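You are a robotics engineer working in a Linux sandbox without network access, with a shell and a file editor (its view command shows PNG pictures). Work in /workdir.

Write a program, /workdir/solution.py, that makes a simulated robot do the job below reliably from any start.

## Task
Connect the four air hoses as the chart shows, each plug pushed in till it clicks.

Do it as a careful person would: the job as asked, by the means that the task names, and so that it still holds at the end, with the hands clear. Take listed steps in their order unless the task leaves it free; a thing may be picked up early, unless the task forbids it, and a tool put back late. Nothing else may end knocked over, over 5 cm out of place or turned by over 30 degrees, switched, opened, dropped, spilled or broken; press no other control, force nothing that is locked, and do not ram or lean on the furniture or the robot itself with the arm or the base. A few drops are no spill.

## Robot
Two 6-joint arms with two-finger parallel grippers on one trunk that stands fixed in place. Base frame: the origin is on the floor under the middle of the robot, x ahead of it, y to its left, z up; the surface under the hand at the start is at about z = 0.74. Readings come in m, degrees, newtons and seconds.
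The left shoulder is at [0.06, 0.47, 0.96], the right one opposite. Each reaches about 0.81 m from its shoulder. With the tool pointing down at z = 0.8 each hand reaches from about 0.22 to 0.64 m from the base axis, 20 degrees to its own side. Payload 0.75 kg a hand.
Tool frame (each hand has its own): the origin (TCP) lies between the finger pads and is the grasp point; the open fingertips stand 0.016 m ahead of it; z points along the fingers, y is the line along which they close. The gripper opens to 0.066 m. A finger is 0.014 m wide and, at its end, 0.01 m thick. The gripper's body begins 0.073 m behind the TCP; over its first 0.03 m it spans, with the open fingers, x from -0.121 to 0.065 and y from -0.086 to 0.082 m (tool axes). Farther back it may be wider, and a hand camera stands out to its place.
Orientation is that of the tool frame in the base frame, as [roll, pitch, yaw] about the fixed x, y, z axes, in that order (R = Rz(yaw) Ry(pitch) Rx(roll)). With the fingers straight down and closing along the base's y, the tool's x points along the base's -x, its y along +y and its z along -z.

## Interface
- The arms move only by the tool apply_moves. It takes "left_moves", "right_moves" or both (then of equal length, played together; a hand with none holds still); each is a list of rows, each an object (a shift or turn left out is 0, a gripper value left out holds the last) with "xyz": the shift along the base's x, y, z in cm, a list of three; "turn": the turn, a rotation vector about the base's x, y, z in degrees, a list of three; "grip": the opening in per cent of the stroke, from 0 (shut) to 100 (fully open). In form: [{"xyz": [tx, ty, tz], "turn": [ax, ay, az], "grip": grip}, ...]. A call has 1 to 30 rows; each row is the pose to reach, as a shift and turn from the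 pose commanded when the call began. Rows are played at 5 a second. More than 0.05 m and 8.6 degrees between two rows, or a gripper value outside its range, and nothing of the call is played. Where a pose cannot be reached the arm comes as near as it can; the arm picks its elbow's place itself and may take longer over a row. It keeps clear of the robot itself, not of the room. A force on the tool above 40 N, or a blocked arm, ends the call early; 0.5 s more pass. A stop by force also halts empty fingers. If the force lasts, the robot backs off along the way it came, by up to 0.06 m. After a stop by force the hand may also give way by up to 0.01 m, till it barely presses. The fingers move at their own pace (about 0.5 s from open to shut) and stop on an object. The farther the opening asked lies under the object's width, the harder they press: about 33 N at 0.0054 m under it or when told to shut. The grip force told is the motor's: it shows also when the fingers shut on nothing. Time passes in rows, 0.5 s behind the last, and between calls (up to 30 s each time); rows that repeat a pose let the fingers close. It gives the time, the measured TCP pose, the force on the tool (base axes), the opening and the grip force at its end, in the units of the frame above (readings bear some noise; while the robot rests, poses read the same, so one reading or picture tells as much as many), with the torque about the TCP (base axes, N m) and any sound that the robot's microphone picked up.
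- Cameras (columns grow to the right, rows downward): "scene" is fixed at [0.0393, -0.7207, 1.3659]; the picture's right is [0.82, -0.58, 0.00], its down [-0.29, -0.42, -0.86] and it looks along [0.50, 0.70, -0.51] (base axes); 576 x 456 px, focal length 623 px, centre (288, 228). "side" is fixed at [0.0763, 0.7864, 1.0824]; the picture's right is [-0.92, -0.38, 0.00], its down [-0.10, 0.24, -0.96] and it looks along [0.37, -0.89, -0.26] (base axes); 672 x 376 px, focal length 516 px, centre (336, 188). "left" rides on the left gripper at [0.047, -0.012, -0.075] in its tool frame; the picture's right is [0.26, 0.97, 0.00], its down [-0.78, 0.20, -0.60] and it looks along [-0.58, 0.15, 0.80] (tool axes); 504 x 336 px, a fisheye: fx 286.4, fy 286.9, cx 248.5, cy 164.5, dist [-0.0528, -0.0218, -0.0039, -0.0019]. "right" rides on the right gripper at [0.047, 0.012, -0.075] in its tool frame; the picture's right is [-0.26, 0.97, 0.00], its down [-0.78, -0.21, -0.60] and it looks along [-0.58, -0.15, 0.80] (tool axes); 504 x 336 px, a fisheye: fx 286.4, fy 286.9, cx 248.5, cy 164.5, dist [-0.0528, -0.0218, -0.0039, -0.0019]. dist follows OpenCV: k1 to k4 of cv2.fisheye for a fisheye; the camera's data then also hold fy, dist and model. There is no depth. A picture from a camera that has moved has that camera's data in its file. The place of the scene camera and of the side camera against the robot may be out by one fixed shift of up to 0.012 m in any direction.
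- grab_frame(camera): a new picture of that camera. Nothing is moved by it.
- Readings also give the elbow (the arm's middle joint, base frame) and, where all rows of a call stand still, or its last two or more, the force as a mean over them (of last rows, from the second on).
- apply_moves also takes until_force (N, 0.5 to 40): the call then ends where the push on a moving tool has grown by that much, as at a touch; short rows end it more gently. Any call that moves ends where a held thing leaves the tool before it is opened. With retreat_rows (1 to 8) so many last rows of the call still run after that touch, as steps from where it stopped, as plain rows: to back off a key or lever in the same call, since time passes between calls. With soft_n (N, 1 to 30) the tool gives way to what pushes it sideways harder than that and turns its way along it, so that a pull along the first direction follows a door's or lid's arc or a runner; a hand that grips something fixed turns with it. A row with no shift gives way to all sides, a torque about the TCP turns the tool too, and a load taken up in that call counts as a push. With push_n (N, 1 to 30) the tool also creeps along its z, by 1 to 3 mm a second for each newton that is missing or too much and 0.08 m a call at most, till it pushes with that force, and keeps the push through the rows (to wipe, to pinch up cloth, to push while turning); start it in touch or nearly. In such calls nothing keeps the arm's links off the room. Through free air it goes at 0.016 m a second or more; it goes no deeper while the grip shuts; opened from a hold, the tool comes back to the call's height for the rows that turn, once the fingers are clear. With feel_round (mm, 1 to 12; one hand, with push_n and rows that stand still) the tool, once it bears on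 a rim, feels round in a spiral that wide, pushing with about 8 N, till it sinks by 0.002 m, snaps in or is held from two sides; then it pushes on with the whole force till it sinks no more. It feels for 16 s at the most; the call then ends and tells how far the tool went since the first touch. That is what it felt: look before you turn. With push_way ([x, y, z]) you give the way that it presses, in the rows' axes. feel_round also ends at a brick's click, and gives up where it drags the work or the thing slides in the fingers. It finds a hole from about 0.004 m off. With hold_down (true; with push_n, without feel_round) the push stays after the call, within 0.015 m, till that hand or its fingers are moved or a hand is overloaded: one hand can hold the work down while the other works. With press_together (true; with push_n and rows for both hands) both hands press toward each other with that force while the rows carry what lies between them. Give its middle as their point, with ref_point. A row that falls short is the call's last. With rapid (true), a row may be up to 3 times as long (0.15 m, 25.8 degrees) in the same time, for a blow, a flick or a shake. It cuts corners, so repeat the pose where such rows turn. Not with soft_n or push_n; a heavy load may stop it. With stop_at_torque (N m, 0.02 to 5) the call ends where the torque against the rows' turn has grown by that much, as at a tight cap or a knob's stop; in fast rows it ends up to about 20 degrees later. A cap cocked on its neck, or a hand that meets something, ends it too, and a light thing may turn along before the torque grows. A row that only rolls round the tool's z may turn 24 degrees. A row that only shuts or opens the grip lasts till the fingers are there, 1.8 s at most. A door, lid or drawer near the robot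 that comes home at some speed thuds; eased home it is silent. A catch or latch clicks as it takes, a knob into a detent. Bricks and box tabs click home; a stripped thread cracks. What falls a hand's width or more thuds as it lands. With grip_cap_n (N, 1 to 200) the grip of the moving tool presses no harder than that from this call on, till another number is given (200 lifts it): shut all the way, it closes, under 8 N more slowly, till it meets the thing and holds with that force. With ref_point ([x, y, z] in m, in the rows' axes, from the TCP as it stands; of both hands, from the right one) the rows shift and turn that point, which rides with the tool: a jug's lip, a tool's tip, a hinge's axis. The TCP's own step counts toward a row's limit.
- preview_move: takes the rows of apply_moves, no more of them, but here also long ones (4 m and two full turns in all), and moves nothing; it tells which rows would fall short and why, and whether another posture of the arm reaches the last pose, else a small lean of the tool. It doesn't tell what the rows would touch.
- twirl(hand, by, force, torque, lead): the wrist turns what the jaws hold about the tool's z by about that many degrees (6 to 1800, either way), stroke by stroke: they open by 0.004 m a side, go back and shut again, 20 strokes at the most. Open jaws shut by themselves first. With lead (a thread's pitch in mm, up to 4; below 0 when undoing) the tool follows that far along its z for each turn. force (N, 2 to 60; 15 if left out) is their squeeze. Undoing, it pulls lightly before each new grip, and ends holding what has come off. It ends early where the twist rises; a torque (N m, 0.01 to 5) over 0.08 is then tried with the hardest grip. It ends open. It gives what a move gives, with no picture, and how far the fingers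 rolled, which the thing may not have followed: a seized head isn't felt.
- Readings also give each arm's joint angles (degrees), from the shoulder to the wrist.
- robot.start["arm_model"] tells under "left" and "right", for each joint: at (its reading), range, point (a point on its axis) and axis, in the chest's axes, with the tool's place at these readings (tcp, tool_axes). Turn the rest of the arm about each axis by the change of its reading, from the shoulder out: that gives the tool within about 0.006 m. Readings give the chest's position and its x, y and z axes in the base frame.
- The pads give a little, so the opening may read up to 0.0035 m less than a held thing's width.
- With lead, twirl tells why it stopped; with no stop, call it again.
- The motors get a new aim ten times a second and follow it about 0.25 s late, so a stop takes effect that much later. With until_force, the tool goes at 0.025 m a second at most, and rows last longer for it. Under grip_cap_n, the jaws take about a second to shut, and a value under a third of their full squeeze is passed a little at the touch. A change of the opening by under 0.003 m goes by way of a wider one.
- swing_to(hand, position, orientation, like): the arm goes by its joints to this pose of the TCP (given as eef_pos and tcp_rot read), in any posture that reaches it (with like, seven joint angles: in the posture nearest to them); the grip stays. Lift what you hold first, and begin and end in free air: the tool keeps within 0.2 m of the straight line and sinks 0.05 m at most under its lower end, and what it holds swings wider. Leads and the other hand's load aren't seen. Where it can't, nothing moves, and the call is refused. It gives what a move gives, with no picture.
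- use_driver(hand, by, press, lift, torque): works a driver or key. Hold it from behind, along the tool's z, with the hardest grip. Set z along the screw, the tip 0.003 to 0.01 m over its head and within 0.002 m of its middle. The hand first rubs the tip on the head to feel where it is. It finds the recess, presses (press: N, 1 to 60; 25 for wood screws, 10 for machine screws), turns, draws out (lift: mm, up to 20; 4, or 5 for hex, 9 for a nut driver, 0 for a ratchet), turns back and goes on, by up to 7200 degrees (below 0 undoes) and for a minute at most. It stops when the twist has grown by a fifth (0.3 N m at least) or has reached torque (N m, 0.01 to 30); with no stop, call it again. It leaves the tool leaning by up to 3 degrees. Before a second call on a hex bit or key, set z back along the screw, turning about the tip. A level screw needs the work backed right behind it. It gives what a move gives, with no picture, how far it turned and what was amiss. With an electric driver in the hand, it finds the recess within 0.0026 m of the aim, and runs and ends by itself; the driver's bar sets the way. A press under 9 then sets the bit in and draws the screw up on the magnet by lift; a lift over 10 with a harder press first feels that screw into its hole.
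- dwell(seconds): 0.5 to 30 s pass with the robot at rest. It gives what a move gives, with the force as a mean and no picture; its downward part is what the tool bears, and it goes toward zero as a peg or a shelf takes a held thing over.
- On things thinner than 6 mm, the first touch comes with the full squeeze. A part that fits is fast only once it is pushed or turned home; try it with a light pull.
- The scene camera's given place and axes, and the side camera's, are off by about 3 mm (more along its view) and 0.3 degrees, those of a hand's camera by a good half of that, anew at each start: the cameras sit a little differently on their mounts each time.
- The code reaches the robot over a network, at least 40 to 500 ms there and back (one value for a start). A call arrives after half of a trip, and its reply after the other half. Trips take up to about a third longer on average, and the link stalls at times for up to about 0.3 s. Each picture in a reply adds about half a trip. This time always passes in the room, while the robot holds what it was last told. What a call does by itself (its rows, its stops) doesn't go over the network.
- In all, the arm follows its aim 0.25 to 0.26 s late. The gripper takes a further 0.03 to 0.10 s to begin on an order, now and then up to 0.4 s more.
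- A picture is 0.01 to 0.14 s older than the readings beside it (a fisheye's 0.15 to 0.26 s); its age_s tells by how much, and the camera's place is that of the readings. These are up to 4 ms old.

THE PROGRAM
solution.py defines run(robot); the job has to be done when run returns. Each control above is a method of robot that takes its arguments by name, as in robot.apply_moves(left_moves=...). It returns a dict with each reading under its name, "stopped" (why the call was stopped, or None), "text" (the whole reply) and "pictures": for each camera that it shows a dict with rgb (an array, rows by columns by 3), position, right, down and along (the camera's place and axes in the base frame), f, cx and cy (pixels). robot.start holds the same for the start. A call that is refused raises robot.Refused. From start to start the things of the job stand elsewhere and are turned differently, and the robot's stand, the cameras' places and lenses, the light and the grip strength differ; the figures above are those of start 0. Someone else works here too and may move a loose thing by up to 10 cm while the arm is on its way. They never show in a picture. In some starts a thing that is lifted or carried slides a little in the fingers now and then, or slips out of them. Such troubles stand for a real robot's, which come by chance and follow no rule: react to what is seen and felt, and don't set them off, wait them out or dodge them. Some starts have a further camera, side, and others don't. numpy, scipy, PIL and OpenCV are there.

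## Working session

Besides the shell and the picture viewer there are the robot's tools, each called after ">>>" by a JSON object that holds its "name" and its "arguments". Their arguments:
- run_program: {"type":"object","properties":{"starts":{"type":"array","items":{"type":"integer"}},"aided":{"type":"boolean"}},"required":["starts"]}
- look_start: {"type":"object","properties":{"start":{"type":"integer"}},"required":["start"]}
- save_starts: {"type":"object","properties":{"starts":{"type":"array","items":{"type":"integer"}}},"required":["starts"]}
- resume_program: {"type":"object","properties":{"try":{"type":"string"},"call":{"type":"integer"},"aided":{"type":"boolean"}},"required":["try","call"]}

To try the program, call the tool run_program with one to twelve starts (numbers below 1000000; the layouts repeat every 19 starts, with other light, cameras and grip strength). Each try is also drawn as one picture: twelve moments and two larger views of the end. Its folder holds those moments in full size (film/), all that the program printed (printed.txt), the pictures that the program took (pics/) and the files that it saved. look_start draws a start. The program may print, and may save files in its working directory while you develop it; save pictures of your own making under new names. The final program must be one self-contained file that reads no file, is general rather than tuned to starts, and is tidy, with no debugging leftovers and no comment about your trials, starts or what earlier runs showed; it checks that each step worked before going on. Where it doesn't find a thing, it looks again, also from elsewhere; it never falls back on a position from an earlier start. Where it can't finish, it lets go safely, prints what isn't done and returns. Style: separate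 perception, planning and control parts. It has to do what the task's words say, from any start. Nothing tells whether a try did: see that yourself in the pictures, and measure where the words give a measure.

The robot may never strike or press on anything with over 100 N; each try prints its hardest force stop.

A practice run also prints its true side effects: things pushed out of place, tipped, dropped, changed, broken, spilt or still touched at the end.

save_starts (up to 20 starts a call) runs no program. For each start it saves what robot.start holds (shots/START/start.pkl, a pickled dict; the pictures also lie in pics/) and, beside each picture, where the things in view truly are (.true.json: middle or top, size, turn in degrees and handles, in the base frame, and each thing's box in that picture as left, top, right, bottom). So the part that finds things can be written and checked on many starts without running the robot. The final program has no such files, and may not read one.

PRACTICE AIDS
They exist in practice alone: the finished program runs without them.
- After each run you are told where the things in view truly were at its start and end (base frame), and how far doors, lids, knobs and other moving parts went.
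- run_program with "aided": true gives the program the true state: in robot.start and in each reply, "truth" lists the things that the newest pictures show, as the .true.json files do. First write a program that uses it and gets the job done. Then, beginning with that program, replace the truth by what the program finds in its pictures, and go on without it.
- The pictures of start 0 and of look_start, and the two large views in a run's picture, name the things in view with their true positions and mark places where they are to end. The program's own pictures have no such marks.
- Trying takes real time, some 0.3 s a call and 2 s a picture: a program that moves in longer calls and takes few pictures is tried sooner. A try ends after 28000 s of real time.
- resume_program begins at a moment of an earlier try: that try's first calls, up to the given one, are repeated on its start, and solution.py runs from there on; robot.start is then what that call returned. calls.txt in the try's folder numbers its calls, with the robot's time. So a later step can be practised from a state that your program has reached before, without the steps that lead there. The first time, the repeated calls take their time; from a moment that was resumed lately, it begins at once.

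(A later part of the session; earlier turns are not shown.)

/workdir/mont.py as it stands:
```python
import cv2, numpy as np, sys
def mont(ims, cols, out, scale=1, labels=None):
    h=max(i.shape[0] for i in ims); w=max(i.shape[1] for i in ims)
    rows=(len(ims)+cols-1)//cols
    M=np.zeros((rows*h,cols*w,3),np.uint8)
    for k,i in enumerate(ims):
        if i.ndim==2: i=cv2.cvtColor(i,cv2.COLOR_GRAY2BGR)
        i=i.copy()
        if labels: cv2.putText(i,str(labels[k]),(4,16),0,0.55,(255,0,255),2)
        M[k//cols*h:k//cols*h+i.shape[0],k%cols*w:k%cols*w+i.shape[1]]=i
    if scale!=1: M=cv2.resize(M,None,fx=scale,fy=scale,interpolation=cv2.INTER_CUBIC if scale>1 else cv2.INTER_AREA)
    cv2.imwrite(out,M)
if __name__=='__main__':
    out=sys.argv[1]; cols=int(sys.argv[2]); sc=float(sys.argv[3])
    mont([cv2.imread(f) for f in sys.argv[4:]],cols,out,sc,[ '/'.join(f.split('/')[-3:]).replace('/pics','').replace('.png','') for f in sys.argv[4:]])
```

>>> {"name": "run_program", "arguments": {"starts": [37,35,38,39,43,45,46,48]}}

```text
start 37: the program ran to its end; ended at 648 s after 330 calls; force stops 0; side effects: none; picture: runs/015_start37/film.png
truly, at the start (base frame, m): blue air hose middle [0.355, 0.051, 0.743]; blue hose plug middle [0.279, -0.057, 0.748], turned -20.0 degrees; blue hose plug middle [0.33, -0.08, 0.748], turned -19.0 degrees; yellow air hose middle [0.31, -0.392, 0.744]; yellow hose plug middle [0.29, -0.26, 0.748], turned -1.0 degrees; yellow hose plug middle [0.346, -0.263, 0.748], turned -18.0 degrees; red air hose middle [0.433, 0.245, 0.743]; red hose plug middle [0.429, 0.115, 0.748], turned 15.0 degrees; red hose plug middle [0.477, 0.119, 0.748], turned 10.0 degrees; green air hose middle [0.354, -0.264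, 0.743]; green hose plug middle [0.39, -0.136, 0.748], turned -24.0 degrees; green hose plug middle [0.439, -0.162, 0.748], turned -24.0 degrees; hose chart middle [0.683, -0.16, 0.898], turned -89.0 degrees
truly, at the end (base frame, m): blue air hose middle [0.434, 0.034, 0.766]; blue hose plug middle [0.494, -0.122, 0.78], turned -90.0 degrees; blue hose plug middle [0.493, 0.185, 0.78], turned 85.0 degrees; yellow air hose middle [0.378, -0.154, 0.758]; yellow hose plug middle [0.494, -0.034, 0.78], turned -150.0 degrees; yellow hose plug middle [0.494, -0.272, 0.78], turned -115.0 degrees; red air hose middle [0.432, -0.058, 0.769]; red hose plug middle [0.494, -0.166, 0.78], turned 91.0 degrees; red hose plug middle [0.494, 0.072, 0.78], turned -140.0 degrees; green air hose middle [0.392, -0.231, 0.762]; green hose plug middle [0.494, -0.078, 0.78], turned -169.0 degrees; green hose plug middle [0.494, -0.385, 0.78], turned -21.0 degrees; hose chart middle [0.683, -0.16, 0.898], turned -89.0 degrees
chart#54 r1L-ends lay r1L ok g7R ok y6R ok y2R ok b0L ok b4L lay b4R ok r5L r5L r5L-hose lay r5R ok g3R ok inspect t=648

start 35: the program ran to its end; ended at 591 s after 317 calls; force stops 0; side effects: none; picture: runs/015_start35/film.png
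truly, at the start (base frame, m): blue air hose middle [0.426, 0.119, 0.743]; blue hose plug middle [0.348, 0.011, 0.748], turned -20.0 degrees; blue hose plug middle [0.399, -0.011, 0.748], turned -20.0 degrees; yellow air hose middle [0.356, -0.241, 0.743]; yellow hose plug middle [0.279, -0.133, 0.748], turned 27.0 degrees; yellow hose plug middle [0.33, -0.11, 0.748], turned 27.0 degrees; red air hose middle [0.463, 0.226, 0.744]; red hose plug middle [0.419, 0.1, 0.748], turned -20.0 degrees; red hose plug middle [0.475, 0.094, 0.748], turned -17.0 degrees; green air hose middle [0.455, -0.339, 0.743]; green hose plug middle [0.408, -0.219, 0.748], turned 18.0 degrees; green hose plug middle [0.462, -0.204, 0.748], turned 18.0 degrees
truly, at the end (base frame, m): blue air hose middle [0.455, 0.083, 0.766]; blue hose plug middle [0.494, -0.072, 0.78], turned 90.0 degrees; blue hose plug middle [0.494, 0.235, 0.78], turned -136.0 degrees; yellow air hose middle [0.396, -0.113, 0.76]; yellow hose plug middle [0.493, 0.016, 0.78], turned 90.0 degrees; yellow hose plug middle [0.494, -0.222, 0.78], turned -124.0 degrees; red air hose middle [0.379, 0.005, 0.756]; red hose plug middle [0.493, -0.116, 0.78], turned 157.0 degrees; red hose plug middle [0.494, 0.122, 0.78], turned 174.0 degrees; green air hose middle [0.402, -0.163, 0.758]; green hose plug middle [0.494, -0.028, 0.78], turned -58.0 degrees; green hose plug middle [0.494, -0.335, 0.78], turned -92.0 degrees
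chart#45 g7R-ends lay g7R ok r1L-ends lay r1L ok b0L ok r5L lay r5R ok b4L ok y2R #235 !yellow plug can't be put in as it is held. lay g3R ok y6R ok y2R ok inspect t=591

start 38: the program ran to its end; ended at 592 s after 301 calls; force stops 0; side effects: none; picture: runs/015_start38/film.png
truly, at the start (base frame, m): blue air hose middle [0.273, 0.272, 0.743]; blue hose plug middle [0.27, 0.139, 0.748], turned 14.0 degrees; blue hose plug middle [0.325, 0.149, 0.748], turned 14.0 degrees; yellow air hose middle [0.351, -0.194, 0.743]; yellow hose plug middle [0.321, -0.065, 0.748], turned 4.0 degrees; yellow hose plug middle [0.377, -0.064, 0.748], turned 4.0 degrees; red air hose middle [0.458, 0.248, 0.743]; red hose plug middle [0.393, 0.138, 0.748], turned -26.0 degrees; red hose plug middle [0.442, 0.112, 0.748], turned -25.0 degrees; green air hose middle [0.467, -0.31, 0.743]; green hose plug middle [0.418, -0.189, 0.748], turned 16.0 degrees; green hose plug middle [0.472, -0.176, 0.748], turned 17.0 degrees
truly, at the end (base frame, m): blue air hose middle [0.392, 0.131, 0.758]; blue hose plug middle [0.494, -0.022, 0.78], turned -110.0 degrees; blue hose plug middle [0.494, 0.285, 0.78], turned 178.0 degrees; yellow air hose middle [0.389, -0.069, 0.762]; yellow hose plug middle [0.494, 0.066, 0.78], turned 88.0 degrees; yellow hose plug middle [0.493, -0.172, 0.78], turned 116.0 degrees; red air hose middle [0.379, 0.043, 0.758]; red hose plug middle [0.494, -0.066, 0.78], turned 93.0 degrees; red hose plug middle [0.494, 0.172, 0.78], turned 149.0 degrees; green air hose middle [0.42, -0.128, 0.765]; green hose plug middle [0.494, 0.022, 0.779], turned 92.0 degrees; green hose plug middle [0.494, -0.285, 0.78], turned 168.0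 degrees
chart#44 g7R-ends lay g7R miss ok r1L lay r1L ok y6R ok g3R #167 !green plug can't be put in as it is held. lay r5L ok b0L ok b4L ok y2R ok g3R ok inspect t=591

start 39: the program ran to its end; ended at 707 s after 373 calls; force stops 2, the hardest at 40 N; side effects: none; picture: runs/015_start39/film.png
truly, at the start (base frame, m): blue air hose middle [0.261, 0.292, 0.743]; blue hose plug middle [0.286, 0.161, 0.748], turned 26.0 degrees; blue hose plug middle [0.338, 0.183, 0.748], turned 26.0 degrees; yellow air hose middle [0.375, -0.081, 0.743]; yellow hose plug middle [0.366, 0.05, 0.748], turned -1.0 degrees; yellow hose plug middle [0.422, 0.046, 0.748], turned -1.0 degrees; red air hose middle [0.426, 0.365, 0.743]; red hose plug middle [0.4, 0.234, 0.748], turned 4.0 degrees; red hose plug middle [0.456, 0.235, 0.748], turned 4.0 degrees; green air hose middle [0.44, -0.215, 0.743]; green hose plug middle [0.417, -0.084, 0.748], turned 0.0 degrees; green hose plug middle [0.473, -0.086, 0.748], turned 0.0 degrees; hose chart middle [0.697, 0.089, 0.898], turned -97.0 degrees
truly, at the end (base frame, m): blue air hose middle [0.392, 0.236, 0.759]; blue hose plug middle [0.492, 0.079, 0.78], turned 45.0 degrees; blue hose plug middle [0.492, 0.385, 0.78], turned -57.0 degrees; yellow air hose middle [0.381, 0.037, 0.764]; yellow hose plug middle [0.494, 0.166, 0.78], turned 62.0 degrees; yellow hose plug middle [0.494, -0.072, 0.78], turned 92.0 degrees; red air hose middle [0.406, 0.154, 0.764]; red hose plug middle [0.494, 0.272, 0.779], turned -97.0 degrees; red hose plug middle [0.494, 0.034, 0.78], turned -94.0 degrees; green air hose middle [0.396, -0.009, 0.771]; green hose plug middle [0.493, 0.122, 0.78], turned -127.0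 degrees; green hose plug middle [0.492, -0.184, 0.78], turned -138.0 degrees
chart#39 g7R #54 !green plug can't be put in as it is held. lay r1L-ends lay r1L ok b0L ok g7R ok y6R ok b4L ok r5L #208 !red plug can't be put in as it is held. lay #209 !left arm: row 15 (left hand): the force on the tool passed its limit  back r5L #223 !red plug isn't where it was. r5L ok g3R lay g3L ok y2L #300 !left arm: row 14 (left hand): the force on the tool passed its limit  back y2L ok inspect r1L ok inspect t=706

start 43: the program ran to its end; ended at 162 s after 63 calls; force stops 0; side effects: none; picture: runs/015_start43/film.png
truly, at the start (base frame, m): blue air hose middle [0.259, 0.203, 0.743]; blue hose plug middle [0.32, 0.084, 0.748], turned 43.0 degrees; blue hose plug middle [0.363, 0.12, 0.748], turned 43.0 degrees; yellow air hose middle [0.258, -0.265, 0.743]; yellow hose plug middle [0.292, -0.136, 0.748], turned -24.0 degrees; yellow hose plug middle [0.342, -0.162, 0.748], turned -24.0 degrees; red air hose middle [0.472, 0.3, 0.743]; red hose plug middle [0.427, 0.185, 0.748], turned -22.0 degrees; red hose plug middle [0.478, 0.163, 0.748], turned -21.0 degrees; green air hose middle [0.387, -0.215, 0.743]; green hose plug middle [0.394, -0.082, 0.748], turned -12.0 degrees; green hose plug middle [0.448, -0.097, 0.748], turned -12.0 degrees
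truly, at the end (base frame, m): blue air hose middle [0.259, 0.203, 0.743]; blue hose plug middle [0.32, 0.084, 0.748], turned 43.0 degrees; blue hose plug middle [0.363, 0.12, 0.748], turned 43.0 degrees; yellow air hose middle [0.258, -0.265, 0.743]; yellow hose plug middle [0.292, -0.136, 0.748], turned -24.0 degrees; yellow hose plug middle [0.342, -0.162, 0.748], turned -24.0 degrees; red air hose middle [0.472, 0.3, 0.743]; red hose plug middle [0.427, 0.185, 0.748], turned -22.0 degrees; red hose plug middle [0.478, 0.163, 0.748], turned -21.0 degrees; green air hose middle [0.387, -0.215, 0.743]; green hose plug middle [0.394, -0.082, 0.748], turned -12.0 degrees; green hose plug middle [0.448, -0.097, 0.748], turned -12.0 degrees
chart#62 WRONG #62 Not done: no hose is connected, as the chart couldn't be read. t=162

start 45: the program ran to its end; ended at 616 s after 324 calls; force stops 0; side effects: none; picture: runs/015_start45/film.png
truly, at the start (base frame, m): blue air hose middle [0.394, 0.172, 0.745]; blue hose plug middle [0.41, 0.039, 0.748], turned 27.0 degrees; blue hose plug middle [0.458, 0.058, 0.748], turned 24.0 degrees; yellow air hose middle [0.335, -0.211, 0.743]; yellow hose plug middle [0.286, -0.087, 0.748], turned 13.0 degrees; yellow hose plug middle [0.341, -0.078, 0.748], turned 12.0 degrees; red air hose middle [0.368, 0.197, 0.744]; red hose plug middle [0.308, 0.077, 0.748], turned -9.0 degrees; red hose plug middle [0.363, 0.065, 0.748], turned -21.0 degrees; green air hose middle [0.417, -0.286, 0.761]; green hose plug middle [0.415, -0.156, 0.748], turned -178.0 degrees; green hose plug middle [0.472, -0.168, 0.748], turned 161.0 degrees
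truly, at the end (base frame, m): blue air hose middle [0.392, 0.181, 0.76]; blue hose plug middle [0.494, 0.028, 0.78], turned 158.0 degrees; blue hose plug middle [0.494, 0.335, 0.78], turned 98.0 degrees; yellow air hose middle [0.378, -0.006, 0.758]; yellow hose plug middle [0.494, 0.116, 0.78], turned 153.0 degrees; yellow hose plug middle [0.494, -0.122, 0.78], turned 68.0 degrees; red air hose middle [0.378, 0.102, 0.759]; red hose plug middle [0.494, -0.016, 0.78], turned 52.0 degrees; red hose plug middle [0.494, 0.222, 0.78], turned 152.0 degrees; green air hose middle [0.416, -0.086, 0.762]; green hose plug middle [0.494, 0.072, 0.78], turned 90.0 degrees; green hose plug middle [0.494, -0.235, 0.78], turned 148.0 degrees
chart#43 g7R-ends lay b0L ok r1L ok y6R ok y2L lay y2L #157 !yellow plug can't be put in as it is held. lay g7L-ends lay b4L ok g7R-hose lay g7R ok g3R ok r5L ok y2L ok inspect t=616

start 46: the program ran to its end; ended at 573 s after 277 calls; force stops 0; side effects: none; picture: runs/015_start46/film.png
truly, at the start (base frame, m): blue air hose middle [0.287, 0.179, 0.743]; blue hose plug middle [0.248, 0.051, 0.748], turned -2.0 degrees; blue hose plug middle [0.304, 0.047, 0.748], turned -2.0 degrees; yellow air hose middle [0.337, -0.241, 0.743]; yellow hose plug middle [0.298, -0.114, 0.748], turned 8.0 degrees; yellow hose plug middle [0.353, -0.109, 0.748], turned 8.0 degrees; red air hose middle [0.358, 0.089, 0.743]; red hose plug middle [0.297, -0.034, 0.748], turned -3.0 degrees; red hose plug middle [0.353, -0.039, 0.748], turned -3.0 degrees; green air hose middle [0.458, -0.278, 0.743]; green hose plug middle [0.391, -0.179, 0.748], turned 42.0 degrees; green hose plug middle [0.435, -0.144, 0.748], turned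 43.0 degrees
truly, at the end (base frame, m): blue air hose middle [0.392, 0.082, 0.759]; blue hose plug middle [0.494, -0.071, 0.78], turned 89.0 degrees; blue hose plug middle [0.494, 0.235, 0.78], turned -138.0 degrees; yellow air hose middle [0.377, -0.103, 0.76]; yellow hose plug middle [0.493, 0.016, 0.78], turned 158.0 degrees; yellow hose plug middle [0.494, -0.222, 0.78], turned 173.0 degrees; red air hose middle [0.379, 0.011, 0.757]; red hose plug middle [0.494, -0.116, 0.78], turned -144.0 degrees; red hose plug middle [0.493, 0.122, 0.78], turned -123.0 degrees; green air hose middle [0.394, -0.179, 0.759]; green hose plug middle [0.494, -0.028, 0.78], turned 10.0 degrees; green hose plug middle [0.494, -0.335, 0.78], turned 168.0 degrees
chart#46 g7R lay g7R ok r1L ok r5R ok b0L ok b4L ok g3R ok y6R-ends lay y6R ok y2R ok inspect t=573

start 48: the program ran to its end; ended at 726 s after 323 calls; force stops 0; side effects: none; picture: runs/015_start48/film.png
truly, at the start (base frame, m): blue air hose middle [0.315, 0.075, 0.743]; blue hose plug middle [0.295, -0.056, 0.748], turned 6.0 degrees; blue hose plug middle [0.35, -0.053, 0.748], turned 6.0 degrees; yellow air hose middle [0.298, -0.376, 0.743]; yellow hose plug middle [0.265, -0.247, 0.748], turned 5.0 degrees; yellow hose plug middle [0.321, -0.244, 0.748], turned 5.0 degrees; red air hose middle [0.377, 0.179, 0.743]; red hose plug middle [0.376, 0.045, 0.748], turned 15.0 degrees; red hose plug middle [0.43, 0.057, 0.748], turned 15.0 degrees; green air hose middle [0.445, -0.371, 0.743]; green hose plug middle [0.398, -0.247, 0.748], turned 11.0 degrees; green hose plug middle [0.453, -0.238, 0.748], turned 11.0 degrees; hose chart middle [0.689, -0.002, 0.898], turned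 -90.0 degrees
truly, at the end (base frame, m): blue air hose middle [0.394, 0.021, 0.76]; blue hose plug middle [0.494, -0.122, 0.78], turned 152.0 degrees; blue hose plug middle [0.494, 0.185, 0.78], turned 100.0 degrees; yellow air hose middle [0.381, -0.16, 0.769]; yellow hose plug middle [0.494, -0.034, 0.779], turned -91.0 degrees; yellow hose plug middle [0.494, -0.272, 0.78], turned -90.0 degrees; red air hose middle [0.385, -0.029, 0.757]; red hose plug middle [0.494, -0.166, 0.78], turned -159.0 degrees; red hose plug middle [0.494, 0.072, 0.78], turned 165.0 degrees; green air hose middle [0.393, -0.232, 0.759]; green hose plug middle [0.494, -0.078, 0.78], turned 0.0 degrees; green hose plug middle [0.494, -0.385, 0.78], turned -87.0 degrees
chart#37 g7R-ends lay g7R ok r1L ok b0L ok b4R ok r5L lay r5R ok g3R ok y6R #225 !yellow plug can't be put in as it is held. lay y6R ok y2R miss miss #287 !yellow plug can't be put in as it is held. lay y2R ok inspect t=726
```

```bash
cd /workdir && cat src/p3_chart.py; cat runs/015_start43/log.txt | cut -c1-230 | tail -70; cat t_view.py
```

```text
# --- the chart ------------------------------------------------------------------------

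# Chart frame: origin on the table under its middle, x away from the reader. The board leans back.
CHART_LEAN = np.radians(30)
CHART_ROWS = 0.27 - 0.055 * np.arange(4)
CHART_GUESS = np.array([0.74, 0.0, 0.0])
CHART_BAR = (0.131, -0.039)
CHART_NUMBER = (0.183, 0.138)
CHART_WORD = (-0.047, -0.182)


def on_chart(ys, heights):
    """A grid of points on the board, row by row; heights are measured along its slope."""
    y, up = np.meshgrid(ys, heights)
    return np.dstack([up * np.sin(CHART_LEAN) - 0.125, y, up * np.cos(CHART_LEAN)])


def chart_field(row, span):
    return on_chart(np.linspace(*span, int((span[0] - span[1]) / 0.0008)),
                    CHART_ROWS[row] + np.linspace(0.0295, -0.0105, 50))


def plate_field(port):
    half, low, high = NAME_PLATE if port in DEVICE_PORTS else NUMBER_PLATE
    y, z = np.meshgrid(np.arange(half - 0.0012, 0.0012 - half, -0.0003),
                       np.arange(high - 0.0015, low + 0.0015, -0.0003))
    return np.dstack([0 * y, PORT_Y[port] + y, z])


def sure_match(likeness, least, margin):
    """The column for each row in the best pairing, or None if that isn't clearly the right one."""
    rows = np.arange(len(likeness))
    pairings = sorted(itertools.permutations(rows), key=lambda columns: -likeness[rows, columns].sum())
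    best, second = (likeness[rows, columns] for columns in pairings[:2])
    return pairings[0] if best.min() > least and best.sum() - second.sum() > margin else None


def find_chart(picture, covered):
    """The pose at which the chart's bars fit the coloured pixels best."""
    coloured = np.any(list(picture.traces.values()), axis=0)
    evidence = np.where(covered, 0, np.where(coloured, 1, -0.4)).astype(np.float32)
    evidence = cv2.GaussianBlur(evidence, (0, 0), 2)
    along = np.linspace(CHART_BAR[0] - 0.004, CHART_BAR[1] + 0.004, 12)
    bars = on_chart(along, CHART_ROWS).reshape(-1, 3)
    beside = on_chart(along[::3], np.r_[CHART_ROWS - 0.011, CHART_ROWS + 0.011])
    beyond = on_chart(np.add(CHART_BAR, (0.005, -0.005)), CHART_ROWS)
    blank = np.vstack([beside.reshape(-1, 3), beyond.reshape(-1, 3)])

    def found(points, places, yaw):
        pixels = picture.project(places[:, None] + points @ turn(Z, yaw).T)
        return sample(evidence, pixels) * picture.shows(pixels)

    best = CHART_GUESS
    for reach, counts in (((0.15, 0.27, 0.4), (51, 55, 15)), ((0.02, 0.02, 0.1), (11, 11, 11)),
                          ((0.006, 0.006, 0.02), (9, 9, 5))):
        xs, ys, yaws = map(np.linspace, best - reach, best + reach, counts)
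        places = np.array(list(itertools.product(xs, ys, [TABLE_Z])))
        scores = np.array([found(bars, places, yaw).sum(axis=1)
                           - np.maximum(found(blank, places, yaw), 0).sum(axis=1) for yaw in yaws])
        yaw, place = np.unravel_index(scores.argmax(), scores.shape)
        best = np.r_[places[place, :2], yaws[yaw]]
    return frame(turn(Z, best[2]), (*best[:2], TABLE_Z))


def bar_colours(picture, covered, chart):
    """The colour of each row's bar, or None if four bars of different colours don't show."""
    pixels = picture.project(carry(chart, on_chart(np.linspace(*CHART_BAR, 40), CHART_ROWS)))
    shares = [(sample(grown(picture.traces[colour] & ~covered, 2) * 1.0, pixels)
               * picture.shows(pixels)).mean(axis=1) for colour in COLOURS]
    match = sure_match(np.transpose(shares), 0.15, 0.3)
    return match and [COLOURS[index] for index in match]


@dataclass
class Label:
    """Writing brought to a standard place and size, and how many pixels its field had."""
    ink: np.ndarray
    detail: float


def read_label(picture, field, covered, layer):
    """The writing on a field, in which it is the stronger in this layer; None if it isn't all in view."""
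    pixels = picture.project(field)
    if picture.shows(pixels).mean() < 0.97 or picture.flattened(covered, field).mean() > 0.06:
        return None
    grey = picture.flattened(picture.layers[layer], field)
    paper, strongest = np.percentile(grey, (35, 98))
    ink = np.clip((grey - paper) / (strongest - paper + 1e-6), 0, 1)
    _, parts = cv2.connectedComponents((ink > 0.5).astype(np.uint8))
    ink = ink * grown(~np.isin(parts, np.r_[0, parts[0], parts[-1], parts[:, 0], parts[:, -1]]), 2)
    if ink.mean() < 0.04 or strongest - paper < 0.08:
        return None
    moments = cv2.moments(ink)
    middle = np.array([moments["m10"], moments["m01"]]) / moments["m00"]
    size = 2.1 * np.sqrt(np.array([moments["mu20"], moments["mu02"]]) / moments["m00"])
    standard = np.dstack(np.meshgrid(np.linspace(-1, 1, 72), np.linspace(-1, 1, 24)))
    ink = cv2.GaussianBlur(sample(ink, middle + size * standard), (0, 0), 1.2)
    area = cv2.contourArea(pixels[[0, 0, -1, -1], [0, -1, -1, 0]].astype(np.float32))
    return Label(unit((ink - ink.mean()).ravel()), area)


class Chart:
    """Gathers the chart's rows and the fixture's plates from many pictures, and matches them.

    A plate goes by the name of its port, a field of the chart by its row and its span.
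    """

    COLUMNS = ((CHART_NUMBER, VALVE_PORTS, "light"), (CHART_WORD, DEVICE_PORTS, "dark"))
    ROWS = range(len(CHART_ROWS))

    def __init__(self):
        self.pose = frame(position=(*CHART_GUESS[:2], TABLE_Z))
        self.colours = None
        self.labels = {}

    def read_plates(self, picture, fixture):
        for _, ports, layer in self.COLUMNS:
            for port in ports:
                field = carry(fixture, plate_field(port))
                self._keep(port, read_label(picture, field, picture.hidden, layer))

    def read_rows(self, picture, fixture):
        covered = picture.hidden | fixture_silhouette(picture, fixture)
        pose = find_chart(picture, covered)
        colours = bar_colours(picture, covered, pose)
        if colours:
            self.pose, self.colours = pose, colours
            for row, (span, _, layer) in itertools.product(self.ROWS, self.COLUMNS):
                field = carry(pose, chart_field(row, span))
                self._keep((row, span), read_label(picture, field, covered, layer))

    def _keep(self, name, label):
        if label:
            labels = self.labels.get(name, []) + [label]
            self.labels[name] = sorted(labels, key=lambda label: -label.detail)[:4]

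    def _likeness(self, span, ports):
        """For each row and port, how alike their labels are at best; 0 where one is unread."""
        def best(first, second):
            pairs = itertools.product(self.labels.get(first, []), self.labels.get(second, []))
            return max((a.ink @ b.ink for a, b in pairs), default=0)

        return np.array([[best((row, span), port) for port in ports] for row in self.ROWS])

    def _doubtful(self):
        """The plates and the fields that are unread or, if none is, those that are like no other."""
        ports, fields = [], []
        for span, column_ports, _ in self.COLUMNS:
            weak = self._likeness(span, column_ports) < 0.85
            fields += [(row, span) for row in self.ROWS if weak[row].all()]
            ports += [port for port, column in zip(column_ports, weak.T) if column.all()]
        unread = [[name for name in names if name not in self.labels] for names in (ports, fields)]
        return unread if any(unread) else (ports, fields)

    def worth_of_pictures(self, fixture):
        """A function that tells how much a picture would add to the reading."""
        ports, fields = self._doubtful()
        plates = [carry(fixture, plate_field(port)[::10, ::10]) for port in ports]
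        fields = [carry(self.pose, chart_field(*name)[::7, ::7]) for name in fields]
        bars = carry(self.pose, on_chart(np.linspace(*CHART_BAR, 10), CHART_ROWS))

        def worth(picture):
            def clear(points, covered):
                pixels = picture.project(points)
                return picture.shows(pixels, 10) & (sample(covered, pixels) == 0)

            fingers = grown(picture.hidden, 10) * 1.0
            blocked = fingers + fixture_silhouette(picture, fixture)
            value = sum(0.12 / picture.range_to(plate).max() for plate in plates if clear(plate, fingers).all())
            if clear(bars, blocked).mean(axis=1).min() > 0.25:
                value += sum(clear(field, blocked).mean() ** 8 for field in fields)
            return value

        return worth

    def wiring(self):
        """For each colour its valve port and its device's port; None while that isn't sure."""
        valves, devices = (sure_match(self._likeness(span, ports), 0.72, 0.2)
                           for span, ports, _ in self.COLUMNS)
        if not (valves and devices):
            return None
        return {colour: (VALVE_PORTS[valve], DEVICE_PORTS[device])
                for colour, valve, device in zip(self.colours, valves, devices)}


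      #21 r t=48 [352.19 -93.55 928.65] miss [-0.95 -1.37 -1.38] bias [-0.18  0.07 -0.16 -0.17  0.08 -0.25] F [ 3.7 11.9 -0.5] w 0.0662
    #22 locate right [-0.06  0.01 -0.25 -0.04 -0.05  0.02] (0.5049 0.0498 0.7800) yaw 0.0 pitch 0.0 [-0.89 -0.11  0.24  2.37  0.08 -1.63]
    #22 plugs r 0.480 0.164 0.748 -115 l2.0; g 0.448 -0.100 0.748 76 l1.3 ('chart', array([0.71, 0.11]), 11)
      #23 r t=51 [392.44 -71.2  859.17] miss [-0.72  1.01 -0.86] bias [-0.08 -0.06  0.01 -0.09  0.1  -0.2 ] F [ -5.2 -11.4   1.3] w 0.0662
    #24 locate right [-0.01 -0.06 -0.12 -0.    0.02 -0.08] (0.5069 0.0519 0.7800) yaw 0.3 pitch 0.0 [-1.13  0.06 -0.02  2.41 -0.13 -2.13]
    #24 plugs y 0.344 -0.164 0.748 62 l1.2; g 0.451 -0.099 0.748 74 l2.3 ('chart', array([0.71, 0.11]), 11)
      #25 r t=56 [381.96 -52.28 851.1 ] miss [-1.05 -0.08  1.12] bias [-0.11  0.18 -0.19  0.28  0.09 -0.33] F [ 6.5 10.4 -3.5] w 0.0662
    #26 locate right [ 0.08 -0.13 -0.01 -0.04 -0.01 -0.03] (0.5067 0.0518 0.7800) yaw 0.3 pitch 0.0 [-1.08 -0.01  0.09  2.49 -0.13 -2.08]
    #26 plugs r 0.481 0.167 0.748 -114 l1.7; r 0.428 0.187 0.748 -114 l1.7 ('chart', array([0.71, 0.11]), 11)
      #27 r t=59 [ 412.86 -120.7   850.43] miss [-0.16  1.45  0.41] bias [-0.12  0.05  0.02 -0.01  0.04 -0.31] F [ 7.   7.3 -5.8] w 0.0662
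    #28 locate right [-0.24 -0.41 -0.06  0.   -0.13  0.02] (0.5063 0.0517 0.7800) yaw 0.2 pitch 0.0 [-1.08 -0.04 -0.02  2.72  0.09 -2.21]
    #28 plugs g 0.396 -0.084 0.748 75 l0.9; g 0.450 -0.099 0.748 74 l2.5; b 0.361 0.120 0.747 -50 l1.2; b 0.318 0.086 0.748 -52 l1.4 ('chart', array([0.71, 0.11]), 11)
      #29 r t=63 [423.45 -17.74 841.8 ] miss [0.31 2.29 1.77] bias [-0.   -0.03  0.37 -0.59 -0.04  0.53] F [-5.2 -9.9  2.2] w 0.0662
    #30 locate right [ 0.13  0.02  0.04 -0.   -0.03  0.03] (0.5061 0.0515 0.7800) yaw 0.2 pitch 0.0 [-1.06 -0.06  0.03  2.7   0.06 -2.15]
    #30 plugs g 0.450 -0.099 0.748 74 l2.5; g 0.395 -0.084 0.749 76 l1.8 ('chart', array([0.71, 0.11]), 11)
      #31 r t=66 [ 413.69 -221.31  840.21] miss [0.57 0.89 0.19] bias [-0.06 -0.09  0.17  0.03 -0.11 -0.33] F [ 6.9  6.6 -5.4] w 0.0662
    #32 locate right [-0.68 -0.07 -0.43 -0.07  0.24 -0.07] (0.5057 0.0520 0.7800) yaw 0.1 pitch 0.0 [-1.   -0.   -0.12  2.74  0.21 -2.08]
    #32 plugs g 0.448 -0.098 0.748 76 l2.1 ('chart', array([0.71, 0.11]), 11)
      #33 r t=73 [ 338.69 -360.38  960.37] miss [-1.23 -0.36  0.37] bias [-0.06  0.31 -0.28  0.08  0.18  0.06] F [ 8.4  3.6 -0.2] w 0.0662
      #34 l t=77 [ 345.42  238.84 1059.16] miss [-0.28 -1.21 -0.86] bias [-0.03 -0.13  0.08 -0.17  0.01 -0.3 ] F [ 1.8 -2.2 -3. ] w 0.0658
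    #35 locate left [-0.34  0.43 -0.35  0.02  0.08  0.08] (0.5057 0.0519 0.7800) yaw 0.1 pitch 0.0 [-0.52 -0.13  0.23  0.72 -0.11 -3.37]
    #35 plugs  ('chart', array([0.73, 0.11]), 15)
      #36 l t=83 [ 346.35  318.96 1060.04] miss [ 0.65 -1.05  0.04] bias [-0.13 -0.11  0.03  0.15  0.17 -0.12] F [ 5.8 -6.1  3. ] w 0.0658
    #37 locate left [ 0.07  0.07 -0.46  0.02  0.01 -0.02] (0.5059 0.0517 0.7800) yaw 0.1 pitch 0.0 [-0.52 -0.1   0.18  0.72 -0.1  -3.4 ]
    #37 plugs  ('chart', array([0.73, 0.11]), 16)
      #38 l t=90 [346.29 120.45 988.95] miss [ 0.57  0.41 -1.06] bias [ 0.12 -0.08  0.01 -0.19  0.04  0.19] F [-4.2  7.6  0.3] w 0.0658
    #39 locate left [ 0.35  0.02  0.19 -0.04 -0.07  0.03] (0.5059 0.0517 0.7800) yaw 0.1 pitch 0.0 [-0.52 -0.09  0.17  0.73 -0.1  -3.4 ]
    #39 plugs r 0.481 0.167 0.748 -114 l2.0 ('chart', array([0.72, 0.1 ]), 16)
      #40 l t=97 [344.28   0.01 988.81] miss [-1.43 -0.04 -1.22] bias [-0.    0.24 -0.48 -0.23  0.47 -0.02] F [-4.  12.5 -3. ] w 0.0658
    #41 locate left [ 0.39 -0.06 -0.05 -0.04 -0.    0.05] (0.5058 0.0516 0.7800) yaw 0.1 pitch 0.0 [-0.5  -0.09  0.16  0.75 -0.09 -3.4 ]
    #41 plugs r 0.481 0.167 0.748 -113 l2.3; r 0.428 0.187 0.748 -114 l2.2 ('chart', array([0.72, 0.09]), 16)
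      #42 l t=103 [343.22 -40.24 990.71] miss [-2.49 -0.3   0.68] bias [-0.17  0.23 -0.32 -0.09  0.12 -0.2 ] F [-4.4 15.3 -3.1] w 0.0658
    #43 locate left [ 0.17 -0.11  0.05 -0.06 -0.01  0.04] (0.5058 0.0516 0.7800) yaw 0.1 pitch 0.0 [-0.5  -0.08  0.16  0.77 -0.08 -3.41]
    #43 plugs r 0.480 0.167 0.748 -113 l2.2; r 0.428 0.187 0.748 -114 l2.2 ('chart', array([0.72, 0.1 ]), 16)
      #44 l t=109 [344.5   80.07 989.83] miss [-1.23  0.03 -0.19] bias [-0.02  0.07 -0.04 -0.31 -0.01  0.11] F [  5.  -11.2  -1.2] w 0.0658
    #45 locate left [ 0.33  0.13  0.26 -0.04 -0.05  0.06] (0.5058 0.0516 0.7800) yaw 0.1 pitch 0.0 [-0.5  -0.07  0.16  0.77 -0.08 -3.41]
    #45 plugs r 0.481 0.167 0.748 -114 l2.0 ('chart', array([0.72, 0.1 ]), 16)
      #46 l t=115 [ 346.13  119.28 1060.52] miss [ 0.41 -0.76  0.51] bias [ 0.02 -0.05  0.18 -0.34 -0.07  0.07] F [ 2.  -4.1 -3.3] w 0.0658
    #47 locate left [ 0.21 -0.2  -0.02 -0.08  0.    0.04] (0.5058 0.0515 0.7800) yaw 0.1 pitch 0.0 [-0.5  -0.07  0.15  0.78 -0.08 -3.43]
    #47 plugs  ('chart', array([0.73, 0.1 ]), 16)
      #48 l t=120 [ 344.16  160.98 1057.78] miss [-1.56  0.94 -2.23] bias [-0.05  0.17 -0.42 -0.14  0.31 -0.02] F [ 3.7 -8.9  1.8] w 0.0658
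    #49 locate left [ 0.24  0.23 -0.18 -0.    0.02  0.08] (0.5059 0.0514 0.7800) yaw 0.1 pitch 0.0 [-0.51 -0.06  0.13  0.78 -0.08 -3.45]
    #49 plugs  ('chart', array([0.73, 0.11]), 16)
      #50 l t=125 [345.08 160.33 989.99] miss [-0.64  0.29 -0.02] bias [-0.13  0.18 -0.39  0.09  0.17 -0.3 ] F [-0.5 -0.1  3.4] w 0.0658
    #51 locate left [-0.02  0.11 -0.1  -0.03 -0.02  0.02] (0.5059 0.0514 0.7800) yaw 0.1 pitch 0.0 [-0.51 -0.05  0.12  0.78 -0.08 -3.45]
    #51 plugs  ('chart', array([0.72, 0.11]), 16)
      #52 l t=132 [339.73 358.43 959.84] miss [-0.23 -1.53 -0.16] bias [-0.21  0.04 -0.06  0.02  0.16 -0.38] F [ 8.4 -3.4 -0.8] w 0.0658
      #53 r t=136 [346.16 -78.51 989.55] miss [ 0.37  1.49 -0.47] bias [ 0.05 -0.12  0.1  -0.14  0.22  0.12] F [-3.3 -7.3  0.7] w 0.0662
    #54 locate right [ 0.58 -0.24 -0.08 -0.   -0.06 -0.  ] (0.5062 0.0517 0.7800) yaw 0.1 pitch 0.0 [-1.06  0.02 -0.15  2.75  0.21 -2.16]
    #54 plugs r 0.482 0.167 0.748 -113 l1.7 ('chart', array([0.72, 0.09]), 16)
      #55 r t=140 [ 346.33 -119.77  989.27] miss [ 0.55  0.24 -0.75] bias [ 0.01 -0.24  0.17  0.05  0.06  0.03] F [3.9 9.7 0. ] w 0.0662
    #56 locate right [ 0.52 -0.04  0.06  0.01 -0.08  0.03] (0.5064 0.0519 0.7800) yaw 0.2 pitch 0.0 [-1.08  0.05 -0.19  2.77  0.22 -2.19]
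    #56 plugs r 0.482 0.167 0.748 -114 l1.8 ('chart', array([0.72, 0.09]), 16)
      #57 r t=145 [345.84 -38.26 990.43] miss [0.05 1.74 0.41] bias [ 0.06 -0.13  0.23 -0.34  0.2   0.28] F [ -2.8 -10.3  -2.4] w 0.0662
    #58 locate right [ 0.8   0.07  0.07  0.01 -0.09  0.01] (0.5064 0.0520 0.7800) yaw 0.2 pitch 0.0 [-1.07  0.07 -0.22  2.79  0.23 -2.2 ]
    #58 plugs r 0.482 0.168 0.748 -113 l1.8 ('chart', array([0.72, 0.09]), 16)
      #59 r t=150 [345.39  42.25 990.89] miss [-0.44  2.26  0.87] bias [-0.02 -0.3   0.73 -0.26 -0.25  0.21] F [ -3.9 -15.7  -3. ] w 0.0662
    #60 locate right [ 0.48 -0.29 -0.04  0.02 -0.02 -0.01] (0.5062 0.0519 0.7800) yaw 0.1 pitch 0.0 [-1.06  0.07 -0.21  2.8   0.24 -2.18]
    #60 plugs g 0.448 -0.098 0.748 76 l2.5 ('chart', array([0.72, 0.1 ]), 16)
      #61 r t=156 [345.07   0.93 988.52] miss [-0.72  0.93 -1.5 ] bias [-0.05 -0.19  0.19 -0.18 -0.12 -0.12] F [ 4.9 13.8 -0.5] w 0.0662
    #62 locate right [ 0.5  -0.26  0.12  0.   -0.06 -0.02] (0.5062 0.0519 0.7800) yaw 0.1 pitch 0.0 [-1.05  0.08 -0.22  2.81  0.24 -2.17]
    #62 plugs r 0.482 0.167 0.748 -112 l1.9 ('chart', array([0.72, 0.09]), 16)
CHART #62 None 
 [[0.99 0.73 0.84 0.65 0.54 0.45 0.69 0.54]
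 [0.73 1.   0.8  0.55 0.51 0.66 0.59 0.81]
 [0.77 0.76 0.98 0.63 0.98 0.53 0.53 0.58]
 [0.64 0.51 0.61 0.99 0.46 0.97 0.57 0.67]]
!! Not done: no hose is connected, as the chart couldn't be read.
      #63 r t=162 [ 339.79 -359.22  960.45] miss [-0.12  0.81  0.45] bias [-0.1   0.08 -0.02 -0.    0.07 -0.07] F [ 8.4  4.  -1.2] w 0.0662
cpu {'route': 1, 'follow': 1, 'picture': 3, 'locate': 6, 'look': 49, '_take_best': 18, 'read_chart': 52}
from t_rec import *
import json
from mont import mont
def state(run): return {s['n']:s for s in pickle.load(open(f'runs/{run}/state.pkl','rb'))}
def load(run,n,S=None):
    S=S or state(run); s=S[n]; fs=sorted((f for f in __import__('os').listdir(f'runs/{run}/pics') if f.endswith('png') and not f.startswith('000')),key=lambda f:int(f.split('_')[0]))
    f=f"runs/{run}/pics/"+fs[len(fs)-len(S)+sorted(S).index(n)][:-4]; assert f.endswith(s['hand'])
    d=json.load(open(f+'.json')); d['rgb']=cv2.imread(f+'.png')[...,::-1].copy()
    return Picture(d,s['camera'],s['tool'],s['opening']),d['rgb'][...,::-1].copy(),s
def draw(im,pic,pose,col=(255,0,255),k=1):
    for P in (BARREL,NIPPLE):
        u=(pic.project(carry(pose,P))+0.5)*k-0.5; cv2.polylines(im,[cv2.convexHull(np.round(u*16).astype(np.int32))],True,col,1,cv2.LINE_AA,4)
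if __name__=='__main__':
    ims=[];lab=[]
    for a in sys.argv[1:]:
        run,ns=a.split(':'); S=state(run)
        for n in ns.split(','):
            n=max(k for k in S if k<=int(n)); pic,im,s=load(run,n,S)
            if s['hold'] is None:
                b=Bench(); b.home=s['home']
                for p in b.update(pic,s['fixture']): draw(im,pic,p.pose)
            ims.append(im); lab.append(f'{run}#{n}')
    mont(ims,3 if len(ims)>4 else 2,'v/a.png',1,lab)
```

View /workdir/runs/015_start39/film.png

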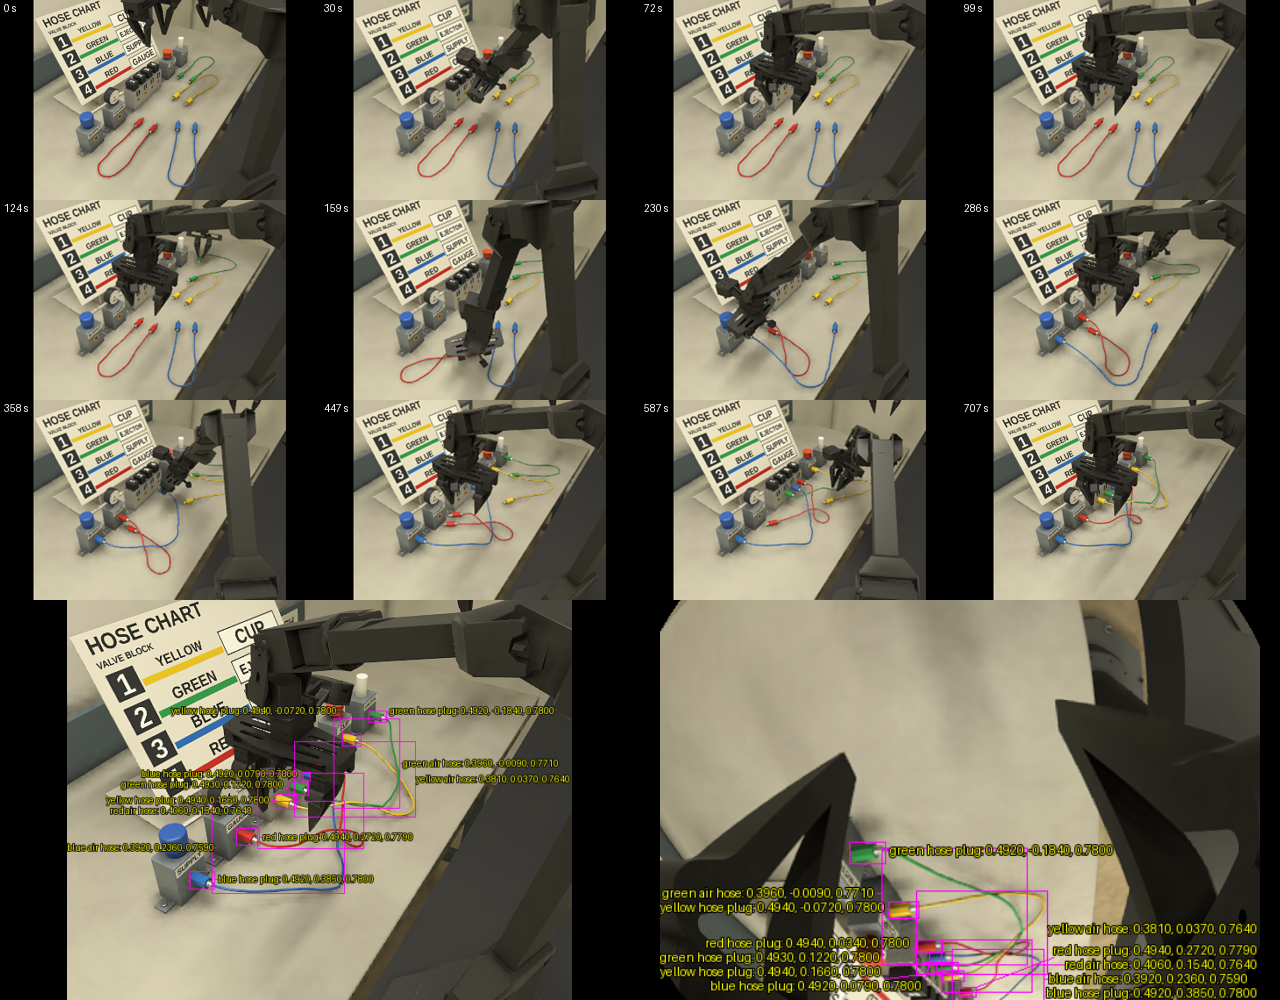

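```bash
cd /workdir && cat seg.sh; W=210 ./seg.sh 015_start39 196 226; echo ......; W=210 ./seg.sh 015_start39 286 304; echo .....; grep -n "PORTS\|heard\|INSPECT" runs/015_start39/log.txt | cut -c1-200
```

```text
#!/bin/bash
# seg.sh RUN from to : log lines between call numbers
awk -v a=$2 -v b=$3 '{ if (match($0,/#[0-9]+/)) n=substr($0,RSTART+1,RLENGTH-1)+0; if (n>=a && n<=b) print }' runs/$1/log.txt | grep -v "${4:- locate }" | sed 's/bias \[[^]]*\] //; s/  */ /g' | cut -c1-${W:-190}
 #196 plugs y2 0.368 0.044 0.748 64 l2.5; g3 0.426 -0.124 0.748 34 l2.5 
 #197 l t=378 [339.71 120.83 950.62] miss [-0.22 0.85 0.62] F [ 7.3 -10.5 0. ] w 0.0659
 #198 plugs 
 #199 l t=382 [241.13 119.32 979.2 ] miss [ 1.17 -0.7 -0.8 ] F [ 5.7 -9.9 -1. ] w 0.0659
 #200 plugs r5 0.460 0.275 0.748 -3 l2.3; y2 0.369 0.043 0.748 63 l2.0 
STEP #200 ('red', 5, '(0.4595 0.2750 0.7478) yaw -2.8 pitch -0.2', 'left barrel 0.031 (28, 0, 0) cost 0.0 direct 1')
 known g3 0.426 -0.124 0.748 34 l2.5; y2 0.369 0.043 0.748 63 l2.0; r5 0.460 0.275 0.748 -3 l2.3 stale []
 #201 l t=387 [421.7 277.17 815.82] miss [0.26 0.26 0.01] F [ 1. -0.8 4.3] w 0.0308
 #202 plugs r5 0.458 0.275 0.748 -2 l1.7 
 REGARD left barrel 0.028 (28, 0, 0) cost 3.0 direct 1 (0.4580 0.2753 0.7485) yaw -2.0 pitch -1.4 grip (0.4560 0.2753 0.7485) yaw -2.0 pitch -1.4
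 #203 l t=390 [439.62 276.53 780.02] miss [0.04 0.61 0.43] F [-4.8 2.9 4.9] w 0.028
 #204 plugs r5 0.458 0.275 0.749 -2 l1.9 
 REGARD left barrel 0.028 (28, 0, 0) cost 5.2 direct 1 (0.4578 0.2750 0.7487) yaw -1.8 pitch -0.2 grip (0.4558 0.2751 0.7487) yaw -1.8 pitch -0.2
 #205 l t=393 [448.22 274.23 762.2 ] miss [-0.62 -1.06 0.27] F [-5.2 3.2 5.9] w 0.028
 #206 grip 0 0.0154 F [-4.8 2.4 6. ] (0.4489 0.2741 0.7623) yaw 178.0 pitch -28.3
 #207 l t=396 [447.73 276.27 782.52] miss [-1.21 2.17 -4.77] F [ 6.4 -4.1 -12.5] w 0.0154
 #208 held [-2.66 1.03 17.02] lean 27.3 yaw 0.6 firm False w 0.0154
!! Setback: the red plug can't be put in as it is held.
 LAY (0.3006 0.2250 0.7480) yaw -81.2 pitch 0.0 doubtful False
 #209 heard: pop
!! Setback: the left arm: stopped in row 15 (left hand): the force on the tool passed its limit at 40 N (the readings are from after the stop); the commanded pose is now the measured one.
 LAY (0.4578 0.2750 0.7480) yaw -1.8 pitch 0.0 doubtful True
 #211 l t=405 [448.23 274.03 785.67] miss [-0. -1.28 2.21] F [ 0.5 -0.4 3.2] w 0.0154
 #212 held [ 0.25 0.94 13.77] lean 37.8 yaw 1.6 firm True w 0.0154
 #213 l t=407 [450.04 273.27 764.85] miss [ 1.8 -2.03 3.39] F [-6.8 2.9 8.8] w 0.0154
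 #214 grip 0.0264 0.0264 F [-4.4 3.9 3.3] (0.4507 0.2736 0.7631) yaw 178.5 pitch -28.5
 #215 l t=410 [429.39 273.94 802.5 ] miss [ 0.1 -0.71 -0.17] F [ 7. -4.3 -7.4] w 0.0264
 #216 l t=413 [317.52 56.71 939.8 ] miss [-2.45 -3.31 -0.2 ] F [-5.6 9.6 -0.9] w 0.066
 #217 plugs y2 0.368 0.044 0.748 64 l2.5; g3 0.425 -0.124 0.748 34 l2.5 
 #218 l t=417 [340.49 121.51 950.41] miss [0.55 1.53 0.41] F [ 4.5 -7.5 -2.3] w 0.066
 #219 plugs 
 #220 l t=424 [339.96 199.44 949.42] miss [-0.04 -0.54 -0.58] F [ 8.2 -8.8 0.2] w 0.066
 #221 plugs r5 0.476 0.256 0.748 32 l2.0; y2 0.367 0.042 0.748 63 l2.5; g3 0.424 -0.126 0.748 33 l2.5 
STEP #221 ('red', 5, '(0.4761 0.2563 0.7479) yaw 32.2 pitch -0.5', 'left barrel 0.031 (35, -14, 0) cost 3.4 direct 1')
 known g3 0.424 -0.126 0.748 33 l2.5; y2 0.367 0.042 0.748 63 l2.5; r5 0.476 0.256 0.748 32 l2.0 stale []
 #222 l t=431 [426.28 244.15 810.57] miss [-0.66 0.06 -1.13] F [0.6 0.1 3. ] w 0.0308
 #223 plugs r 0.485 0.209 0.749 39 l0.4 
!! Setback: the red plug isn't where it was.
 #224 l t=437 [340.44 360.21 960.19] miss [0.42 0.24 0.19] F [ 1.2 -2.2 -5.5] w 0.0659
 #225 r t=441 [319.4 -57.75 937.59] miss [-0.58 2.19 -2.4 ] F [-5. -9.7 -1.6] w 0.0658
 #226 plugs r 0.486 0.209 0.748 39 l0.7; y2 0.367 0.044 0.748 63 l2.5; g3 0.424 -0.123 0.748 33 l2.5 
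STEP #226 ('red', 5, '(0.4857 0.2093 0.7480) yaw 39.0 pitch 0.3', 'left barrel 0.024 (35, -7, 0) cost 3.8 direct 1')
 known g3 0.424 -0.123 0.748 33 l2.5; y2 0.367 0.044 0.748 63 l2.5; r5 0.486 0.209 0.748 39 l0.7 stale []
......
 #286 press 0 miss [0.22 0.5 0.57] [-0.19 0.09 -0.28] lack [ 0.03 -1.36 -0.21 -0.16 -0.4 -0.19] F [ 0.2 -0.1 -2. ] w 0.0156
 PUSH True [14.2 0.69 0.52]
 #287 grip 0.0266 0.0265 F [ 0.2 -0.5 -2.2] (0.4882 0.1219 0.7878) yaw -180.0 pitch -25.8
 #288 l t=558 [467.89 121.89 828.83] miss [-0.72 0.11 0.5 ] F [ 8.3 -9.7 -5.7] w 0.0265
 #289 PORTS {3: np.float64(14.4)}
 #290 l t=561 [319.91 60.06 940.7 ] miss [-0.07 0.04 0.7 ] F [ 1.7 -1.9 -5.8] w 0.0658
 #291 plugs y2 0.369 0.044 0.748 63 l2.5 
STEP #291 ('yellow', 2, '(0.3687 0.0445 0.7479) yaw 62.7 pitch 0.8', 'left barrel 0.028 (22, 0, 0) cost 5.5 direct 1')
 known y2 0.369 0.044 0.748 63 l2.5 stale []
 #292 l t=564 [354.31 15.71 822.17] miss [ 0.4 -0.26 -0.05] F [-7.1 18.1 1.2] w 0.0276
 #293 plugs y2 0.367 0.044 0.749 63 l2.4 
 REGARD left barrel 0.031 (22, 0, 0) cost 0.3 direct 1 (0.3669 0.0443 0.7489) yaw 62.6 pitch -0.6 grip (0.3660 0.0425 0.7489) yaw 62.6 pitch -0.6
 #294 l t=567 [361.45 32.3 777.28] miss [ 0.75 -0.11 0.28] F [ 0.9 -2.6 4. ] w 0.0307
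 #295 plugs y2 0.366 0.042 0.750 63 l2.4 
 REGARD left barrel 0.031 (22, 0, 0) cost 0.3 direct 1 (0.3664 0.0424 0.7504) yaw 63.0 pitch -1.2 grip (0.3655 0.0406 0.7505) yaw 63.0 pitch -1.2
 #296 l t=570 [362.65 37.66 759.27] miss [-1.24 0.06 0.47] F [-0.4 -1.4 3.7] w 0.0307
 #297 grip 0 0.0155 F [-2.9 3.5 6.5] (0.3606 0.0388 0.7581) yaw -117.5 pitch -22.4
 #298 l t=573 [361.49 40.91 783.45] miss [0.95 2.12 0.37] F [ 9.5 -17.8 -7.3] w 0.0155
 #299 held [-1.75 0.55 7.42] lean 24.8 yaw 1.4 firm True w 0.0155
!! Setback: the left arm: stopped in row 14 (left hand): the force on the tool passed its limit at 40 N (the readings are from after the stop); the commanded pose is now the measured one.
 LAY (0.3664 0.0424 0.7480) yaw 63.0 pitch 0.0 doubtful True
 #302 l t=582 [361.41 37.04 778.74] miss [-2.15 0.07 -1.73] F [-2. 4.5 3. ] w 0.0154
 #303 held [-7.84 1.02 18.03] lean 11.5 yaw 1.1 firm False w 0.0154
 #304 l t=584 [364.97 35.19 763.12] miss [ 1.41 -1.77 0.94] F [-6.9 15.1 3.4] w 0.0154
.....
149:      #92 heard: snap
156:    #96 PORTS {1: np.float64(13.6)}
188:      #115 heard: snap
195:    #119 PORTS {0: np.float64(13.7)}
231:      #141 heard: snap
238:    #145 PORTS {7: np.float64(13.1)}
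272:      #165 heard: snap
279:    #169 PORTS {6: np.float64(13.9)}
314:      #190 heard: snap
321:    #194 PORTS {4: np.float64(13.5)}
348:      #209 heard: pop
406:      #245 heard: snap
413:    #249 PORTS {5: np.float64(13.7)}
472:      #285 heard: snap
479:    #289 PORTS {3: np.float64(14.4)}
537:      #325 heard: snap
544:    #329 PORTS {2: np.float64(14.2)}
547:INSPECT #329
550:    #331 PORTS {3: np.float64(13.7), 4: np.float64(12.0), 5: np.float64(13.4)}
553:    #333 PORTS {2: np.float64(14.2), 1: None}
557:    #336 PORTS {6: np.float64(14.7), 7: np.float64(12.1)}
561:    #339 PORTS {0: np.float64(12.2)}
593:      #358 heard: snap
600:    #362 PORTS {1: np.float64(12.7)}
603:INSPECT #362
606:    #364 PORTS {3: np.float64(13.8), 4: np.float64(12.1), 5: np.float64(13.6)}
609:    #366 PORTS {2: np.float64(14.5), 1: np.float64(13.5)}
613:    #369 PORTS {6: np.float64(14.9), 7: np.float64(11.9)}
617:    #372 PORTS {0: np.float64(12.2)}
```

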